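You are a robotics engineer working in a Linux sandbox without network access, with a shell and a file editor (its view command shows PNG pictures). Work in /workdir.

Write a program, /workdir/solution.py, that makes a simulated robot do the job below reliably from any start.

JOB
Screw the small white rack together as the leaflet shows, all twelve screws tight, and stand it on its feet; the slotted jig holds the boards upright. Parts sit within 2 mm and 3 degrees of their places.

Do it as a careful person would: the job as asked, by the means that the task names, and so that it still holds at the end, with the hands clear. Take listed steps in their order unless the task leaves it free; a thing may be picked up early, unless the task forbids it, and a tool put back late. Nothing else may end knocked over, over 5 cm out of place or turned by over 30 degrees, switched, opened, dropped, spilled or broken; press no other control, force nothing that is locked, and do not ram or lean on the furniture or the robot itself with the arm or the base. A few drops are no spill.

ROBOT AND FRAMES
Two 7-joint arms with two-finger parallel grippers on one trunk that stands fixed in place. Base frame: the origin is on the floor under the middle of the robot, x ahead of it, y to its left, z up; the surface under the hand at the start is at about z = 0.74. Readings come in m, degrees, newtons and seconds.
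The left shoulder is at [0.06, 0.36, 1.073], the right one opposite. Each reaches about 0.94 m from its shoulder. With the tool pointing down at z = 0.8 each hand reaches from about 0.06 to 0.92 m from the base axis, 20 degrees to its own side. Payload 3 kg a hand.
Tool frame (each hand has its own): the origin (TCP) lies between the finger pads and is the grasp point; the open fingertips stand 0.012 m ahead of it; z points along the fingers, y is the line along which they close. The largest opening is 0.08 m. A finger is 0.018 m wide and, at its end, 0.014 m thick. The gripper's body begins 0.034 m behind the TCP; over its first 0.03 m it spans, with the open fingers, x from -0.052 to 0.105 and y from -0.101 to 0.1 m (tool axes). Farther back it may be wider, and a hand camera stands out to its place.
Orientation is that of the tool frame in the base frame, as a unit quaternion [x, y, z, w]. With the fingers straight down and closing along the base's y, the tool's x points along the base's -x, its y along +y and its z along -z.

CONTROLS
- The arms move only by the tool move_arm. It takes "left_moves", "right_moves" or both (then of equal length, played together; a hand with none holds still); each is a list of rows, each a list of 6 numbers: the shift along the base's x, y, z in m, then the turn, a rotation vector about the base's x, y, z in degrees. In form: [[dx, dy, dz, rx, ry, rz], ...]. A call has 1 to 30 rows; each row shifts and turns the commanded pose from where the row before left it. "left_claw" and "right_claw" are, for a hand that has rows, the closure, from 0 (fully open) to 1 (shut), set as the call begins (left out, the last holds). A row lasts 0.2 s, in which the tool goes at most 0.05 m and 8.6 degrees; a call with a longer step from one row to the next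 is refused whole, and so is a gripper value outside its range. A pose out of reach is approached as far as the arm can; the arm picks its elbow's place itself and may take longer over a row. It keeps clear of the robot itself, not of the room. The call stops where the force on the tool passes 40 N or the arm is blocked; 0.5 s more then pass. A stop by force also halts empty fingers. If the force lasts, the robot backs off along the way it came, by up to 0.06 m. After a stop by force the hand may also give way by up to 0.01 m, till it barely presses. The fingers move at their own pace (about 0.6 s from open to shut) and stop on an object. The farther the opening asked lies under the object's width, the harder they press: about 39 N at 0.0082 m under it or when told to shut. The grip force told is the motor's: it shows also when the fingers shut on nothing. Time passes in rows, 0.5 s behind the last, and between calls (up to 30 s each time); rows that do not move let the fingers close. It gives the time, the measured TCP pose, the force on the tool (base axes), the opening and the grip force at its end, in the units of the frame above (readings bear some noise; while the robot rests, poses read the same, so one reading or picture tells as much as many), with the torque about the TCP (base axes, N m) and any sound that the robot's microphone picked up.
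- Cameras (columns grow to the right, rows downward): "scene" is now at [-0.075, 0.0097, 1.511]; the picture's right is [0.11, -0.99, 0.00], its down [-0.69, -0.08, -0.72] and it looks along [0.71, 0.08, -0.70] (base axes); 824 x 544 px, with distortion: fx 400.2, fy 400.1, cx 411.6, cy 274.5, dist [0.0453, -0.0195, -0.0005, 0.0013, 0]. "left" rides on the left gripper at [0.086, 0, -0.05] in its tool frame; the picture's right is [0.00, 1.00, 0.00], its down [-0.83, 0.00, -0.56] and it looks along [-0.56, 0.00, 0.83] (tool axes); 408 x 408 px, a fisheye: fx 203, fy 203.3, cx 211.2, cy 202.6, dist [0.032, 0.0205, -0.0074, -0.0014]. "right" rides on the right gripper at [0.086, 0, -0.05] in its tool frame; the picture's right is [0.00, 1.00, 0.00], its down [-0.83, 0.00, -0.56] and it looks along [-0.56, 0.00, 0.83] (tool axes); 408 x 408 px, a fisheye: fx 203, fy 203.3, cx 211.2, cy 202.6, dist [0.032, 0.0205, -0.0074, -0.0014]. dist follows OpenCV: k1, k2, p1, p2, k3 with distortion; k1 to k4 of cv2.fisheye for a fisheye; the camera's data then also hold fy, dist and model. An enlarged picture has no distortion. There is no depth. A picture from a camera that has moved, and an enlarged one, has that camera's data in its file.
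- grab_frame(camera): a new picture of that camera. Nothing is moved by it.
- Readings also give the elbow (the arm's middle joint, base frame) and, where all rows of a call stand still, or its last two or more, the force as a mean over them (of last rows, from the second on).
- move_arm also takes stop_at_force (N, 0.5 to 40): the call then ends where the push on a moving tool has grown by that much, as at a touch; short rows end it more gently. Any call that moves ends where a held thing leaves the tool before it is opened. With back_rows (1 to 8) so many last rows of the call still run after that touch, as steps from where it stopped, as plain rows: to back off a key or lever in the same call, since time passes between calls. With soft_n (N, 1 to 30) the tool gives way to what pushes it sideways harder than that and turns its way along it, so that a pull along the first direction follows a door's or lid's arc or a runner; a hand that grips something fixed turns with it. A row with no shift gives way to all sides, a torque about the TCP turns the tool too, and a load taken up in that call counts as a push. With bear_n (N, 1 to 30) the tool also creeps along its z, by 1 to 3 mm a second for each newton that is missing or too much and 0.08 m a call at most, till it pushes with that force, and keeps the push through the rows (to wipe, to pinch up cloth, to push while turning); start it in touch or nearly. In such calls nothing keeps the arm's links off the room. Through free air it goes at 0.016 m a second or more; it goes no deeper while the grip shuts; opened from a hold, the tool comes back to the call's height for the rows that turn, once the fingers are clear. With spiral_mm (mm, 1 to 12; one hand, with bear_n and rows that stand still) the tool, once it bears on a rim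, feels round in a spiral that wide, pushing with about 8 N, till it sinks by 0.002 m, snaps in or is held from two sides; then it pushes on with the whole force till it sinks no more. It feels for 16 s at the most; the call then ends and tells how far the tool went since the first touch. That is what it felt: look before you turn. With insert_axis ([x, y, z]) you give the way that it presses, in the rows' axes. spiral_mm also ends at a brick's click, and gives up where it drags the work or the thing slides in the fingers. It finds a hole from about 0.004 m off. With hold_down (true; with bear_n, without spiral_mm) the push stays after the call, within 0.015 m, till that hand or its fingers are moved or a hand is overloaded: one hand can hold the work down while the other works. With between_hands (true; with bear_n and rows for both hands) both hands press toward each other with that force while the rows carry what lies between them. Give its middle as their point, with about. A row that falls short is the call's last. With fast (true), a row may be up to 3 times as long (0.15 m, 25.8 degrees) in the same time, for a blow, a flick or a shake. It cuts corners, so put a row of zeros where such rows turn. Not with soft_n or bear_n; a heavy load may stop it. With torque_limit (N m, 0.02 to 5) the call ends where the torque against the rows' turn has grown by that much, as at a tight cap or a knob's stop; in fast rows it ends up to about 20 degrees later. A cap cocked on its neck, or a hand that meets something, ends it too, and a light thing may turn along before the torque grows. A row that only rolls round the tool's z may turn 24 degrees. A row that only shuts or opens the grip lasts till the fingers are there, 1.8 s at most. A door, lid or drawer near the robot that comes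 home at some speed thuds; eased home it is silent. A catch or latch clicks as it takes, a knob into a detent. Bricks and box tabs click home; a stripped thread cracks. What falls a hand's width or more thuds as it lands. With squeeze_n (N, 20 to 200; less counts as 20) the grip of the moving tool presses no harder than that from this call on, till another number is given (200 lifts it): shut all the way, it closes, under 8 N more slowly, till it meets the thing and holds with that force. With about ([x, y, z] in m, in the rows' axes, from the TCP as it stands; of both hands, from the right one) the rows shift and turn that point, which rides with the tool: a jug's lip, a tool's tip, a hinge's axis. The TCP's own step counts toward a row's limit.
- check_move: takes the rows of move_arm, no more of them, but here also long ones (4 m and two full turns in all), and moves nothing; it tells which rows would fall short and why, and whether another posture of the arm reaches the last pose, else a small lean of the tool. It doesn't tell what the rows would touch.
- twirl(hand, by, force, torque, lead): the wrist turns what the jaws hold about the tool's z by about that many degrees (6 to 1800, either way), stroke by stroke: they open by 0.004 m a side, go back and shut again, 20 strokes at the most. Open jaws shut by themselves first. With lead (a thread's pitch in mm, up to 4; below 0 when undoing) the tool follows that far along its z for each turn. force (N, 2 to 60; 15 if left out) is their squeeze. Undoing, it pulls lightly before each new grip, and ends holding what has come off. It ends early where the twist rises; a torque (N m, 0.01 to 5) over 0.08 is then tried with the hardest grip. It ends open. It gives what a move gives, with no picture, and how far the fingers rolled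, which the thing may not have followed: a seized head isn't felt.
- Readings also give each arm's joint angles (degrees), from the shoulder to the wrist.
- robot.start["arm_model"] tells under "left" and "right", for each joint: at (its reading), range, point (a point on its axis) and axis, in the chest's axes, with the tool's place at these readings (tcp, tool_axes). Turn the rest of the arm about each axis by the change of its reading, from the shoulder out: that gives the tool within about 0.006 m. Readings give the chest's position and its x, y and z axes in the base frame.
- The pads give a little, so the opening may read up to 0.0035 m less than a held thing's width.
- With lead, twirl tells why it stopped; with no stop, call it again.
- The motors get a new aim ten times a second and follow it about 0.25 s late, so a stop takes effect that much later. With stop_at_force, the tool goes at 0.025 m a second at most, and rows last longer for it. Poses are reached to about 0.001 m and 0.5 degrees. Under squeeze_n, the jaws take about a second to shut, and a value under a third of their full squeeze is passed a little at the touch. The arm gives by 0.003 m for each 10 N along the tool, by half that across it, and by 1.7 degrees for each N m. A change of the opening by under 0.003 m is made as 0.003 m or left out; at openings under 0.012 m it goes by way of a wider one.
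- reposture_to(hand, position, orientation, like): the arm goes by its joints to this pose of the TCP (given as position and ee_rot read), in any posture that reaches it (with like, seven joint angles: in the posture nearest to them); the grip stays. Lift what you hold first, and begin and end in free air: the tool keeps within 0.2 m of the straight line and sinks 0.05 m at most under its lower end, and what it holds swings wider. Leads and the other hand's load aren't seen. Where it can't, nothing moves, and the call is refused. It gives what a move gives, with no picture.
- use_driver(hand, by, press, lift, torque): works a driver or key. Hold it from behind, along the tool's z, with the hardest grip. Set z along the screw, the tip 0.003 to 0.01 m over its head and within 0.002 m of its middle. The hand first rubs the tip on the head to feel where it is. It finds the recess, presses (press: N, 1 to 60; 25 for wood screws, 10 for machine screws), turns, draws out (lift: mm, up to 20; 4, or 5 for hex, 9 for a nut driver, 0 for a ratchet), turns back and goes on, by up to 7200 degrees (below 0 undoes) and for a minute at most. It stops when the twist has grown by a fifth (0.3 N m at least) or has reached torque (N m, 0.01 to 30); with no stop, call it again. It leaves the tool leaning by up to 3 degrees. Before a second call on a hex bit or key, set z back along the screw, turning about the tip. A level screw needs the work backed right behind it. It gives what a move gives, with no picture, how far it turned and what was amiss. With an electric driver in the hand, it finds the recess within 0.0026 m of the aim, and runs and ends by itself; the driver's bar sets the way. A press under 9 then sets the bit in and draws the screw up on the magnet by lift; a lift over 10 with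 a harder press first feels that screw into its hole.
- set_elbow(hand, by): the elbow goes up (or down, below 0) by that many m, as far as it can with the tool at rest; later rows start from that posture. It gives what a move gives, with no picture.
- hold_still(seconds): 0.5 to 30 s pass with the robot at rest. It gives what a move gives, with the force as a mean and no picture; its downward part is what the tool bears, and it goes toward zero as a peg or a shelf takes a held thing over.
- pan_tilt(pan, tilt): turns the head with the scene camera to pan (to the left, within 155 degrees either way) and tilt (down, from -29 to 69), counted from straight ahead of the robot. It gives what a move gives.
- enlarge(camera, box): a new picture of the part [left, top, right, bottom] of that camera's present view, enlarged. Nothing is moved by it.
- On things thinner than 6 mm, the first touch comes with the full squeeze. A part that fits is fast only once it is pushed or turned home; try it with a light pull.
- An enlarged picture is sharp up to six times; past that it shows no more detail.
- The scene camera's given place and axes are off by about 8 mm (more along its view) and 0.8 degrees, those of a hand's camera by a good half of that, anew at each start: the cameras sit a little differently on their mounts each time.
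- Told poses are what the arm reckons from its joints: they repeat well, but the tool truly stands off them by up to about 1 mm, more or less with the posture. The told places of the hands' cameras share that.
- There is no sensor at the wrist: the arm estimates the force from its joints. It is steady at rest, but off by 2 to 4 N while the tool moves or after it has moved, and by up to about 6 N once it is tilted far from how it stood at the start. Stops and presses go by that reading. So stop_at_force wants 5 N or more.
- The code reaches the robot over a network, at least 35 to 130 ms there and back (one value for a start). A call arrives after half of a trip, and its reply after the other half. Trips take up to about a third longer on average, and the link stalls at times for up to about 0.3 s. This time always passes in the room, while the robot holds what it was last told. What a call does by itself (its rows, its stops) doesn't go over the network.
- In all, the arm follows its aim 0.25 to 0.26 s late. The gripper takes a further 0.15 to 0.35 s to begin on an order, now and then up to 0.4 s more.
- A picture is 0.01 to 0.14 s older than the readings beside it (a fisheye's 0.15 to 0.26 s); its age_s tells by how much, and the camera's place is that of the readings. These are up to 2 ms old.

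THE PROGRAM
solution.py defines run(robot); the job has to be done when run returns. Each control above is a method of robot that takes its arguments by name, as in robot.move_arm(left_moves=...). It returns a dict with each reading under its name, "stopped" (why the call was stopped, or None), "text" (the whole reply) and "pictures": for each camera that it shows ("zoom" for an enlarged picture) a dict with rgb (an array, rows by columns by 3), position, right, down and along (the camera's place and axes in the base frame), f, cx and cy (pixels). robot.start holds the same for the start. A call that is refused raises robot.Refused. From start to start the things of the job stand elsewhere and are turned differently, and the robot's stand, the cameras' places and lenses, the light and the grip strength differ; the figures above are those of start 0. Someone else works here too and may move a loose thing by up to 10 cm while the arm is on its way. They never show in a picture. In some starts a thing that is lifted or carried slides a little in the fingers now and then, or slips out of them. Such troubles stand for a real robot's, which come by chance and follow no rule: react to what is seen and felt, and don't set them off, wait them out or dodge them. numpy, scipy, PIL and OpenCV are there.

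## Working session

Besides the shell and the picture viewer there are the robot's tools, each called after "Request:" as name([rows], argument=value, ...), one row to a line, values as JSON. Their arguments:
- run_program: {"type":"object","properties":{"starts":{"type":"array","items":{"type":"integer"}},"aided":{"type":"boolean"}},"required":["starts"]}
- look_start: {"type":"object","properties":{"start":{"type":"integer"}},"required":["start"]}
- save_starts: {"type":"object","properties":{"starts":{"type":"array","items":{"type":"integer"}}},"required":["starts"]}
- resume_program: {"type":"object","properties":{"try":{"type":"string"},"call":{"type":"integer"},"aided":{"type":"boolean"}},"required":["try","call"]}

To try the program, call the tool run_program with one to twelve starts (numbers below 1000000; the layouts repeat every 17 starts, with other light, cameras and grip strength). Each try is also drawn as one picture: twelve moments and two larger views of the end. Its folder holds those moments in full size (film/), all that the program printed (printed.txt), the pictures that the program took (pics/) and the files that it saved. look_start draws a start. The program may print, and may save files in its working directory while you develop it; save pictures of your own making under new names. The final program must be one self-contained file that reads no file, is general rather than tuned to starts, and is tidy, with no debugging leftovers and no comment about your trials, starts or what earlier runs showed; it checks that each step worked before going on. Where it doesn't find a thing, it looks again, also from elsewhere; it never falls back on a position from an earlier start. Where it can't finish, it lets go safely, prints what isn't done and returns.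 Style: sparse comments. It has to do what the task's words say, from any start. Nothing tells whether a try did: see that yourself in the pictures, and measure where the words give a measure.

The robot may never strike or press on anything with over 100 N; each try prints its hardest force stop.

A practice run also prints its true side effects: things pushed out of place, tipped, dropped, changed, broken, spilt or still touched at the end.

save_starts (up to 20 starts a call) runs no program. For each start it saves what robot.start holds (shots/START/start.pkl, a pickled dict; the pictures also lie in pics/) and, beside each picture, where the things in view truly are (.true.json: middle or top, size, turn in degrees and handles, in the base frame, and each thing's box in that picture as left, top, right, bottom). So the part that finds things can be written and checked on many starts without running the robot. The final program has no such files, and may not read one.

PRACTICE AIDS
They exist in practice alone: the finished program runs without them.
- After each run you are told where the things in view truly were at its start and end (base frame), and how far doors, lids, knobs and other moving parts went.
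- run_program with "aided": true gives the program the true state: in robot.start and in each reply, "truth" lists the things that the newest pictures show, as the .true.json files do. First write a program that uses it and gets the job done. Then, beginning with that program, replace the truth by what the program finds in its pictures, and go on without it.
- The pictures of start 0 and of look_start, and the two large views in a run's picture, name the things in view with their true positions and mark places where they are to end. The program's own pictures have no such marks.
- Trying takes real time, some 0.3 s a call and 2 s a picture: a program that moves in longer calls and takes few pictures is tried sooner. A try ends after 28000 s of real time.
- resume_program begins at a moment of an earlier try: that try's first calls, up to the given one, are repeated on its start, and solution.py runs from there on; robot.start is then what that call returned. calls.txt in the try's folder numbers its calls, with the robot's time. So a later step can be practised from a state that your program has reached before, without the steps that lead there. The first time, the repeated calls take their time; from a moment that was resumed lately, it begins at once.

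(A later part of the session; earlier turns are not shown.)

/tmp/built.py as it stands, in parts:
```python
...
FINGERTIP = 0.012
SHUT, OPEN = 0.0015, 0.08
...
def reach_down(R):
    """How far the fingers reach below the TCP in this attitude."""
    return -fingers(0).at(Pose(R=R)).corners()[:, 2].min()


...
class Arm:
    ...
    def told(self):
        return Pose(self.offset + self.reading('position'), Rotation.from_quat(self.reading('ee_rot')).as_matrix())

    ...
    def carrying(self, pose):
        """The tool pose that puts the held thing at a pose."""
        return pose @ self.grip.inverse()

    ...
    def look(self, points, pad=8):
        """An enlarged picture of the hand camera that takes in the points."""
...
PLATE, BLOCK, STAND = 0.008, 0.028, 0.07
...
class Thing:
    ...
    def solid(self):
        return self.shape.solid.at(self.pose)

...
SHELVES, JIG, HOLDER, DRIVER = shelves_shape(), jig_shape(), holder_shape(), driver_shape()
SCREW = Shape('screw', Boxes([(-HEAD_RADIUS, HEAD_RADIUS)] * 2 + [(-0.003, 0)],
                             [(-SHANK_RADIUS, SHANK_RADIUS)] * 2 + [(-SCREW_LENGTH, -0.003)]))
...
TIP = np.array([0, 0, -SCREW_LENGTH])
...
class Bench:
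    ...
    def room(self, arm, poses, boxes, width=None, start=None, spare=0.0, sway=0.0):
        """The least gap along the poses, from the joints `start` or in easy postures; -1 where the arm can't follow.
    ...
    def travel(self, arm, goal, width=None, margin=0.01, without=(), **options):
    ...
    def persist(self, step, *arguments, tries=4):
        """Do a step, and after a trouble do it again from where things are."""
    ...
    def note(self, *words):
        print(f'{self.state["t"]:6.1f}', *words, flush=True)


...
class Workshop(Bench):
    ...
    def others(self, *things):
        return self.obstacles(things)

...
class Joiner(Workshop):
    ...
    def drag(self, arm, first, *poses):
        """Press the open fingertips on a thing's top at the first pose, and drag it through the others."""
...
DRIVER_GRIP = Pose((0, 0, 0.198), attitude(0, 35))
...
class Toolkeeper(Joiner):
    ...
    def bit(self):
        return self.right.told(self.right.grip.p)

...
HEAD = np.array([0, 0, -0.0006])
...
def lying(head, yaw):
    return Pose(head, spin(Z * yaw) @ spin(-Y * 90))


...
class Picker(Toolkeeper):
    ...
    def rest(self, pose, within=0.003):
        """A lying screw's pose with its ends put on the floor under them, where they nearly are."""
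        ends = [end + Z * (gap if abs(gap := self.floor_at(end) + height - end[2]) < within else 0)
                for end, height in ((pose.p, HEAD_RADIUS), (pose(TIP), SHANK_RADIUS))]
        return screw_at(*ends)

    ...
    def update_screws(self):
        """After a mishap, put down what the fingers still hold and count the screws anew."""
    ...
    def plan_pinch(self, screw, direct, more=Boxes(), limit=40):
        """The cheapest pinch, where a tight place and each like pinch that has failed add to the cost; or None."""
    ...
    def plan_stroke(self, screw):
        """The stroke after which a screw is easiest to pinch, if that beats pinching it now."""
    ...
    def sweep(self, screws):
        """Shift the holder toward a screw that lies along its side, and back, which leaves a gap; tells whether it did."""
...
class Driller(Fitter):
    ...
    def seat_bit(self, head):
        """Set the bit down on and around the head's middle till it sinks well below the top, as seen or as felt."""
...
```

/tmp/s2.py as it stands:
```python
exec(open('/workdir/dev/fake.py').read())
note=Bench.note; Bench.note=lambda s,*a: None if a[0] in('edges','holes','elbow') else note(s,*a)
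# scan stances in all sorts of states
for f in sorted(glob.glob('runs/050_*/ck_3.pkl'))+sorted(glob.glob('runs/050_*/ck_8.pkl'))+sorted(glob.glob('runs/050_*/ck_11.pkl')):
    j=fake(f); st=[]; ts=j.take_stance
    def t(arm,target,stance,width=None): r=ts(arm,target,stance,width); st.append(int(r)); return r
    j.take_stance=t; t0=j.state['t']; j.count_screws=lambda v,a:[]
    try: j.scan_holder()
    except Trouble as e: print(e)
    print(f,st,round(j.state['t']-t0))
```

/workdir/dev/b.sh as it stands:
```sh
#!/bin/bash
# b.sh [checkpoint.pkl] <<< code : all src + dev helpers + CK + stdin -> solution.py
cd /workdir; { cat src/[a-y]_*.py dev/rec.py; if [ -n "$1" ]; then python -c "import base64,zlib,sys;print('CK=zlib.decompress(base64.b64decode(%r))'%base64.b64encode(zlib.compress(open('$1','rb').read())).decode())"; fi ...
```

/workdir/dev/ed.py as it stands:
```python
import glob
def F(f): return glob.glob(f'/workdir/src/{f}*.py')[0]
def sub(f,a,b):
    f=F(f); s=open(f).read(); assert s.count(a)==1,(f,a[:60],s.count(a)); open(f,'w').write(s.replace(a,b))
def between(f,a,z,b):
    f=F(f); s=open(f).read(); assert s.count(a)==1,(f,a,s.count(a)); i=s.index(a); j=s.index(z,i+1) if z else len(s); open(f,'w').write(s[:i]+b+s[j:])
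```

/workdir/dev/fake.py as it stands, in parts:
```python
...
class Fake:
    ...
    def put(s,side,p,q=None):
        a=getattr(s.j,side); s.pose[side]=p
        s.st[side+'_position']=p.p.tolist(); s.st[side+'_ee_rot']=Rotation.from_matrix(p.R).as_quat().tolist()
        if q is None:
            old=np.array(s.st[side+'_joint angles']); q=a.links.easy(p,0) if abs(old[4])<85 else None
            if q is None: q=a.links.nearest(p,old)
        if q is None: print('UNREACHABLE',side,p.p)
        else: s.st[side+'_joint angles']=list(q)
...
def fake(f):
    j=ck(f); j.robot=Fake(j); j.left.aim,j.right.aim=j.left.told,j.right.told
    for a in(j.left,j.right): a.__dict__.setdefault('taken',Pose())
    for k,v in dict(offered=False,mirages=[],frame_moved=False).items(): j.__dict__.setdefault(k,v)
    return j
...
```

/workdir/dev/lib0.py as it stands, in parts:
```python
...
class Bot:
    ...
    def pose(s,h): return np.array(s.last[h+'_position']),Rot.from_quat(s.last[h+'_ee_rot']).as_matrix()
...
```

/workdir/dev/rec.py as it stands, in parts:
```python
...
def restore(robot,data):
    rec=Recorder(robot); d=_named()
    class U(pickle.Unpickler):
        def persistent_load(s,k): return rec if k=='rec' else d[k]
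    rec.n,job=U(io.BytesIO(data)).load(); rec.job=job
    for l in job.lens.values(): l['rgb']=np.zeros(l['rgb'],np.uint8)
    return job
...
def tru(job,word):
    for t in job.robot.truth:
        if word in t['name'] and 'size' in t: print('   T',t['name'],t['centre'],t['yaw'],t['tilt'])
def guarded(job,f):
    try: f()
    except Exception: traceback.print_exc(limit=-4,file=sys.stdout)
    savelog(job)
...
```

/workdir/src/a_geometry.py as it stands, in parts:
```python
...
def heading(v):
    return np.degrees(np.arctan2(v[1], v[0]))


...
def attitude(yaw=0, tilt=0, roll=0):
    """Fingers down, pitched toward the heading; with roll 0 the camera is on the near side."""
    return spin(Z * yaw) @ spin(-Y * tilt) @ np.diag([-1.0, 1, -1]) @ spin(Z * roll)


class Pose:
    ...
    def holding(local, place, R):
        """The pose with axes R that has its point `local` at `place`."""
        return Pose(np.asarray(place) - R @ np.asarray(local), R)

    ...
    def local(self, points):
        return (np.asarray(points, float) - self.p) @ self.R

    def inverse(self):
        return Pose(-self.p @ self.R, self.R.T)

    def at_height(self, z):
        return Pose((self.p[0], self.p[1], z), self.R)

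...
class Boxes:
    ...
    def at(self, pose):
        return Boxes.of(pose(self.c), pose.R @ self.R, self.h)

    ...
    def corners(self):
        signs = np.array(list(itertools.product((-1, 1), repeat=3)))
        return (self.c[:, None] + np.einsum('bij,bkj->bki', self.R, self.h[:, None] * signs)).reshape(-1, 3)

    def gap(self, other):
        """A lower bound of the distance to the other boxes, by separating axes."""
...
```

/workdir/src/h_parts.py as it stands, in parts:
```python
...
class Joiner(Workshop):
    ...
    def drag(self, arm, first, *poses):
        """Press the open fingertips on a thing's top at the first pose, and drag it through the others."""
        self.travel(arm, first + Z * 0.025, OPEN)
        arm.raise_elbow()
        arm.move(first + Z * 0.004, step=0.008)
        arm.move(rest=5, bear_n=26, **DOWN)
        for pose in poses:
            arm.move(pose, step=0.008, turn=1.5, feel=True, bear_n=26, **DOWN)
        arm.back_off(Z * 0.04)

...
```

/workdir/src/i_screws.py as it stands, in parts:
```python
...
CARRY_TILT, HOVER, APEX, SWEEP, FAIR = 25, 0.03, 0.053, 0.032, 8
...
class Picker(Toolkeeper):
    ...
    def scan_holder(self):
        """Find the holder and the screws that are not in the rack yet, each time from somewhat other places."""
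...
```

```bash
cd /workdir; sed -i 's/turn=1.5, feel=True, bear_n=26/turn=1.5, bear_n=26/' src/h_parts.py; sed -i 's/dict(offered=False,/dict(sweeps=0,offered=False,/' dev/fake.py; python3 /tmp/s1.py | tail -2; python3 /tmp/s3.py 2>&1 | tail -2
cat > /tmp/k1.py <<'E'
exec(open('/workdir/dev/fake.py').read())
j=fake('runs/053_start89/ck_11.pkl'); H=j.holder.pose
base=[t for t in j.things if t.shape is not SCREW]
for x,y,h in ((0.05,-0.094,-176),(0.065,-0.101,-165),(0.05,-0.122,180),(0.09,-0.122,180),(0.11,-0.122,0),(-0.1,-0.094,-4),(-0.1,-0.122,0),(0.004,0.101,170),(0.028,0.094,4),(0.06,0.122,0),(0.002,-0.06,90),(0.057,0.0,90)):
    s=Thing(SCREW,j.rest(lying(H([x,y,0.005]),H.yaw+h),0.1)); j.things=base+[s]; t=time.time()
    p=j.plan_pinch(s,False); st=j.plan_stroke(s)
    print((x,y,h),'pinch',p and (round(p[0],1),(p[1].local(s.pose([[0,0,0],TIP]))*1e3).round().tolist()),'stroke',st and (round(st[0],1),len(st[1]),H.local(st[2].p).round(3),round(heading(-st[2].R[:,2]))),'sweep',j.sweep([s]),round(time.time()-t))
E
python3 /tmp/k1.py
```

```text
    standing 1.0 100 [0. 0. 0.]
['jig', 'holder', 'driver', 'hand driver', 'insert', 'backdrop', 'backdrop', 'rack']
    raise Failure(trouble) from None
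Failure: the fingers missed the driver (opening 0.0 mm)
(0.05, -0.094, -176) pinch (np.float64(14.1), [[8.0, 14.0, 9.0], [5.0, -16.0, 11.0]]) stroke None sweep False 2
(0.065, -0.101, -165) pinch (np.float64(9.5), [[3.0, 14.0, 10.0], [-5.0, -15.0, 10.0]]) stroke (np.float64(0.7), 13, array([ 0.043, -0.159,  0.005]), 123) sweep False 3
(0.05, -0.122, 180) pinch (np.float64(0.3), [[-1.0, -1.0, 8.0], [28.0, 7.0, 8.0]]) stroke None sweep False 1
(0.09, -0.122, 180) pinch (np.float64(4.6), [[-14.0, -8.0, 12.0], [10.0, 10.0, 9.0]]) stroke (np.float64(0.6), 11, array([ 0.064, -0.168,  0.005]), 120) sweep False 3
(0.11, -0.122, 0) pinch (np.float64(16.9), [[-6.0, -8.0, 9.0], [8.0, 13.0, 26.0]]) stroke (np.float64(8.4), 7, array([ 0.12 , -0.153,  0.005]), 36) sweep False 12
(-0.1, -0.094, -4) pinch (np.float64(14.1), [[-8.0, 14.0, 9.0], [-5.0, -16.0, 10.0]]) stroke None sweep False 4
(-0.1, -0.122, 0) pinch (np.float64(0.1), [[1.0, 0.0, 7.0], [-29.0, -0.0, 9.0]]) stroke None sweep False 2
(0.004, 0.101, 170) pinch None stroke (np.float64(35.3), 11, array([-0.014,  0.151,  0.005]), -130) sweep False 132
(0.028, 0.094, 4) pinch None stroke None sweep False 3
(0.06, 0.122, 0) pinch None stroke (np.float64(34.9), 3, array([0.061, 0.111, 0.005]), 12) sweep False 114
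(0.002, -0.06, 90) pinch (np.float64(15.7), [[7.0, -14.0, 8.0], [8.0, 16.0, 10.0]]) stroke None sweep False 3
(0.057, 0.0, 90) pinch None stroke None sweep False 1
```

```bash
cd /workdir; cat > /tmp/k2.py <<'E'
exec(open('/workdir/dev/fake.py').read())
j=fake('runs/053_start89/ck_11.pkl'); H=j.holder.pose
j.things=[t for t in j.things if t.shape is not SCREW]
print(H.p,j.table)
for sg in(1,-1):
    S=HOLDER.solid.at(H+H.R[:,1]*sg*SWEEP*1.3+Z*0.002)
    print([(t.shape.name,round(S.gap(t.solid),4)) for t in j.things], S.gap(j.others(*j.things)))
R=attitude(0,8); pose=H@Pose.holding(Z*FINGERTIP,(-0.016,0,0),R).at_height(BLOCK+reach_down(R))
print(H.local(pose.p),j.room(j.right,[pose+Z*0.025,pose],j.others(j.holder),OPEN))
E
python3 /tmp/k2.py; grep -n "def sweep" -A20 src/i_screws.py
```

```text
[ 0.7797 -0.301   0.7393] 0.7403425518917994
[('second frame', np.float64(0.1133)), ('jig', np.float64(0.06)), ('holder', np.float64(-0.06)), ('driver', np.float64(-0.036)), ('hand driver', np.float64(0.0016)), ('insert', np.float64(0.3392)), ('backdrop', np.float64(0.0352)), ('backdrop', np.float64(0.263)), ('first frame', np.float64(0.0172)), ('boards', np.float64(0.0854))] 0.0009623614228875289
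[('second frame', np.float64(0.1135)), ('jig', np.float64(0.1432)), ('holder', np.float64(-0.06)), ('driver', np.float64(-0.002)), ('hand driver', np.float64(-0.002)), ('insert', np.float64(0.4223)), ('backdrop', np.float64(0.0352)), ('backdrop', np.float64(0.3462)), ('first frame', np.float64(0.1004)), ('boards', np.float64(0.1686))] 0.0009623614228875289
[-0.0177 -0.      0.0411] 0.026962361422887455
385:    def sweep(self, screws):
386-        """Shift the holder toward a screw that lies along its side, and back, which leaves a gap; tells whether it did."""
387-        arm, holder, boxes = self.right, self.holder.pose, self.others(self.holder)
388-        for screw in screws:
389-            x, y, z = holder.local(screw.pose([HEAD, TIP])).T
390-            shift = holder.R[:, 1] * np.sign(y[0]) * SWEEP
391-            if (z.max() > PLATE or abs(x).min() > 0.14 or not 0.085 < abs(y).max() < 0.103
392-                    or HOLDER.solid.at(holder + shift * 1.3 + Z * 0.002).gap(
393-                        self.others(self.holder, self.driver, self.hand_driver, *self.screws)) < 0.001):
394-                continue
395-            for ahead, aside, tilt in itertools.product(np.arange(-0.016, -0.125, -0.008), (0, 0.015, -0.015, 0.03, -0.03), (8, 20)):
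396-                R = attitude(0, tilt)
397-                pose = holder @ Pose.holding(Z * FINGERTIP, (ahead, aside, 0), R).at_height(BLOCK + reach_down(R))
398-                if self.room(arm, [pose + Z * 0.025, pose], boxes, OPEN) > 0.003:
399-                    self.note('sweep', x, y, ahead, aside, tilt)
400-                    self.counted, self.sweeps = False, self.sweeps + 1
401-                    self.drag(arm, pose, pose + shift, pose - shift / 10)
402-                    return True
403-        return False
404-
405-    def cheapest(self, screws, direct, limit):
```

```bash
cd /workdir; cat > /tmp/ed3.py <<'E'
exec(open('/workdir/dev/ed.py').read())
between('i_s','    def sweep(self, screws):','    def cheapest','''    def sweep(self, screws):
        """Shift the holder toward a screw that lies along its side, and back, which leaves a gap; tells whether it did."""
        arm, holder, boxes = self.right, self.holder.pose, self.others(self.holder)
        around = self.others(self.holder, self.driver, self.hand_driver, *self.screws)
        for screw in screws:
            x, y, z = holder.local(screw.pose([HEAD, TIP])).T
            shift = holder.R[:, 1] * np.sign(y[0]) * SWEEP
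            beside = z.max() < PLATE and abs(x).min() < 0.14 and 0.085 < abs(y).max() < 0.103
            if not beside or HOLDER.solid.at(holder + shift * 1.3 + Z * 0.006).gap(around) < 0.001:
                continue
            for ahead, aside, tilt in itertools.product(np.arange(-0.016, -0.125, -0.008), (0, 0.015, -0.015, 0.03, -0.03), (8, 20)):
                R = attitude(0, tilt)
                pose = holder @ Pose.holding(Z * FINGERTIP, (ahead, aside, 0), R).at_height(BLOCK + reach_down(R))
                if self.room(arm, [pose + Z * 0.025, pose], boxes, OPEN) > 0.003:
                    self.note('sweep', x, y, ahead, aside, tilt)
                    self.counted, self.sweeps = False, self.sweeps + 1
                    self.drag(arm, pose, pose + shift, pose - shift / 10)
                    return True
        return False

''')
E
python3 /tmp/ed3.py; sed -i 's/^for x,y,h in .*/for x,y,h in ((0.05,-0.094,-176),(-0.1,-0.094,-4),(0.028,0.094,4)):/' /tmp/k1.py; python3 /tmp/k1.py
dev/b.sh runs/053_start91/ck_3.pkl <<'E'
def run(robot):
    j=restore(robot,CK); j.sweeps=0
    def show():
        H=j.holder.pose
        print('holder seen',H.p,round(H.yaw,1)); 
        print('  table screws',[(*(H.local(s.pose.p)[:2]*1e3).round().tolist(),round(heading(-s.pose.R[:,2]))) for s in j.screws if s.pose.p[2]<j.table+0.008],len(j.screws))
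    def go():
        j.update_screws(); show()
        for y in (0.094,-0.094):
            s=Thing(SCREW,j.rest(lying(j.holder.pose([0.05,y,0.005]),0),0.1))
            mv=j.right.move
            def spy(*a,**k):
                r=mv(*a,**k)
                if 'bear_n' in k:
                    j.right.look(j.holder.corners()); print('  at',j.right.told.p,j.right.force,r); tru(j,'holder')
                return r
            j.right.move=spy
            print('sweep',y,j.sweep([s])); del j.right.move
            j.persist(j.update_screws); show(); tru(j,'holder'); tru(j,'driver')
    guarded(j,go)
E
```

```text
    sweep [0.0494 0.0201] [-0.094  -0.0961] -0.016 0 8
(0.05, -0.094, -176) pinch (np.float64(14.1), [[8.0, 14.0, 9.0], [5.0, -16.0, 11.0]]) stroke None sweep True 2
    sweep [-0.0994 -0.0701] [-0.094  -0.0961] -0.016 0 8
(-0.1, -0.094, -4) pinch (np.float64(14.1), [[-8.0, 14.0, 9.0], [-5.0, -16.0, 10.0]]) stroke None sweep True 4
    sweep [0.0286 0.0579] [0.094  0.0961] -0.016 0 8
(0.028, 0.094, 4) pinch None stroke None sweep True 2
```

Request:
resume_program(try="053_start91", call=100, aided=true)

```text
start 91: the program ran to its end; ended at 228 s after 97 calls; force stops 0; side effects: none; picture: runs/054_start91/film.png
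truly, at the start (base frame, m): small ladder frame middle [0.672, 0.048, 0.747], turned -90.0 degrees; small shelf board middle [0.767, 0.519, 0.795], turned 4.0 degrees; small shelf board middle [0.771, 0.47, 0.795], turned 4.0 degrees; small shelf board middle [0.774, 0.42, 0.795], turned 4.0 degrees; small ladder frame middle [0.781, 0.313, 0.765], turned 4.0 degrees; black screw middle [0.627, -0.35, 0.743], turned 177.0 degrees; slotted jig middle [0.851, 0.052, 0.76], turned -86.0 degrees; electric cross screwdriver middle [0.872, -0.206, 0.901], turned -90.0 degrees; cross screwdriver middle [0.874, -0.295, 0.843], turned -90.0 degrees; screw holder middle [0.78, -0.25, 0.775], turned -90.0 degrees; way bar (green end pushed in: it drives in; red: o middle [0.867, -0.206, 0.85], slid to 0.005 (shut -0.005, open 0.005)
truly, at the end (base frame, m): small ladder frame middle [0.783, 0.312, 0.779], turned 3.0 degrees; small shelf board middle [0.767, 0.519, 0.795], turned 4.0 degrees; small shelf board middle [0.771, 0.47, 0.795], turned 4.0 degrees; small shelf board middle [0.774, 0.42, 0.795], turned 4.0 degrees; small ladder frame middle [0.781, 0.313, 0.765], turned 4.0 degrees; black screw middle [0.808, -0.178, 0.751], turned 13.0 degrees; black screw middle [0.627, -0.35, 0.743], turned 177.0 degrees; black screw middle [0.724, -0.115, 0.743], turned -152.0 degrees; black screw middle [0.746, -0.123, 0.743], turned 89.0 degrees; black screw middle [0.813, -0.215, 0.751], turned -123.0 degrees; black screw middle [0.812, -0.259, 0.751], turned -113.0 degrees; black screw middle [0.755, -0.183, 0.763], turned -89.0 degrees; black screw middle [0.673, -0.118, 0.743], turned 64.0 degrees; black screw middle [0.785, -0.124, 0.743], turned -88.0 degrees;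 cross screwdriver middle [0.873, -0.295, 0.843], turned -92.0 degrees; electric cross screwdriver middle [0.873, -0.205, 0.901], turned -91.0 degrees
truly, parts that move: way bar (green end pushed in: it drives in; red: o slides from -5 (shut) to 5 (open) mm: 5 at the start, 5 to 5 on the way, 5 at the end; desk fan speed dial turns from 0 (shut) to 120 (open) degrees: 0 at the start, 0 to 0 on the way, 0 at the end; electric cross screwdriver shaft turns from 0 (shut) to 360 (open) degrees: -0.1 at the start, -0.1 to -0.1 on the way, -0.1 at the end
holder seen [ 0.781  -0.2512  0.7395] -0.1
  table screws [(14.0, -114.0, 177), (-152.0, -85.0, -96), (-5.0, 104.0, 27), (-89.0, 116.0, -35), (-30.0, 94.0, 136), (-125.0, 106.0, -4)] 12
  at [ 0.7628 -0.2495  0.7802] [-12.1  -1.3  24.6] None
   T screw holder [0.78, -0.25, 0.775] -90.0 0
  at [ 0.7673 -0.2179  0.7806] [-3.2  0.  23.7] None
   T screw holder [0.785, -0.22, 0.775] -91.0 0
  at [ 0.7645 -0.2571  0.7804] [-1.1 -1.9 29.9] None
   T screw holder [0.782, -0.258, 0.775] -91.0 0
sweep 0.094 True
holder seen [ 0.783  -0.2595  0.7394] -0.6
  table screws [(-153.0, -78.0, -96), (-13.0, 134.0, -1), (-125.0, 142.0, -16), (-66.0, 156.0, -63), (13.0, -106.0, 176), (-23.0, 134.0, 180)] 12
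   T cross screwdriver [0.876, -0.304, 0.843] -91.0 1
  at [ 0.7652 -0.2591  0.7805] [-12.5  -2.9  25.2] None
   T screw holder [0.782, -0.258, 0.775] -91.0 0
  at [ 0.7702 -0.2926  0.7804] [ 2.6 -2.4 23.5] None
   T screw holder [0.787, -0.291, 0.775] -91.0 0
  at [ 0.7646 -0.2523  0.7803] [-2.7 -0.1 28. ] None
   T screw holder [0.781, -0.251, 0.775] -90.0 0
sweep -0.094 True
holder seen [ 0.7823 -0.2518  0.7393] 0.3
  table screws [(-154.0, -83.0, -96), (-122.0, 137.0, -17), (8.0, -144.0, 162), (-10.0, 127.0, -2), (-63.0, 149.0, -63), (-20.0, 128.0, -180)] 12
   T cross screwdriver [0.873, -0.295, 0.843] -92.0 1
   T electric cross screwdriver [0.873, -0.205, 0.901] -91.0 0
```

```bash
cd /workdir; sed -i 's|self.drag(arm, pose, pose + shift, pose - shift / 10)|self.drag(arm, pose, pose + shift, pose + shift / 8)|' src/i_screws.py; python3 /tmp/s1.py | tail -1; python3 /tmp/s2.py | tail -1; cat > /tmp/s4.py <<'E'
exec(open('/workdir/dev/fake.py').read())
j=fake('runs/053_start89/ck_11.pkl')
j.scan_holder(); print(len(j.screws))
j=fake('runs/053_start89/ck_11.pkl'); a=j.right
a.held,a.grip,a.held_width=j.driver,DRIVER_GRIP.inverse(),0.0
j.travel(a,a.carrying(Pose((0.66,0.05,0.99))))
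try: j.seat_bit(np.array([0.66,0.05,0.95]))
except Trouble as e: print(e)
E
python3 /tmp/s4.py | tail -12; dev/full.sh; rm -rf /tmp/src_055pre; cp -r src /tmp/src_055pre; df -h /workdir | tail -1
```

```text
['jig', 'holder', 'driver', 'hand driver', 'insert', 'backdrop', 'backdrop', 'rack']
runs/050_start65/ck_11.pkl [1, 1, 1, 1, 1, 1, 1, 1, 1, 1, 1] 30
    edges holder 0 0.0 [ 0.7797 -0.301   0.7393] [0.   0.   0.31]
    holes holder 0 0.0 [ 0.7797 -0.301   0.7393] [0.   0.   0.31]
    screws 0 []
0
/dev/vda        252G  7.6G   74G  10% /
Traceback (most recent call last):
  File "/tmp/s4.py", line 6, in <module>
    j.travel(a,a.carrying(Pose((0.66,0.05,0.99))))
    ~~~~~~~~^^^^^^^^^^^^^^^^^^^^^^^^^^^^^^^^^^^^^^
  File "/tmp/built.py", line 1076, in travel
    self.swing(arm, goal)
    ~~~~~~~~~~^^^^^^^^^^^
  File "/tmp/built.py", line 1068, in swing
    raise Barred(f'no clear way for the {arm.side} hand')
Barred: no clear way for the right hand
```

```bash
cd /workdir; cat > /tmp/s4.py <<'E'
exec(open('/workdir/dev/fake.py').read())
j=fake('runs/053_start89/ck_11.pkl'); a=j.right
j.robot.put('right',Pose((0.6,-0.3,1.0),attitude(0,35))); j.state=dict(j.robot.st); a.aim=a.told
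a.held,a.grip,a.held_width=j.driver,DRIVER_GRIP.inverse(),0.0
try: j.seat_bit(j.bit()-Z*0.01); print('seated')
except Trouble as e: print(e)
E
python3 /tmp/s4.py | tail -12
```

```text
    seat [ 0.  0. -3.] [ 0.5 -0.4  0.8]
seated
```

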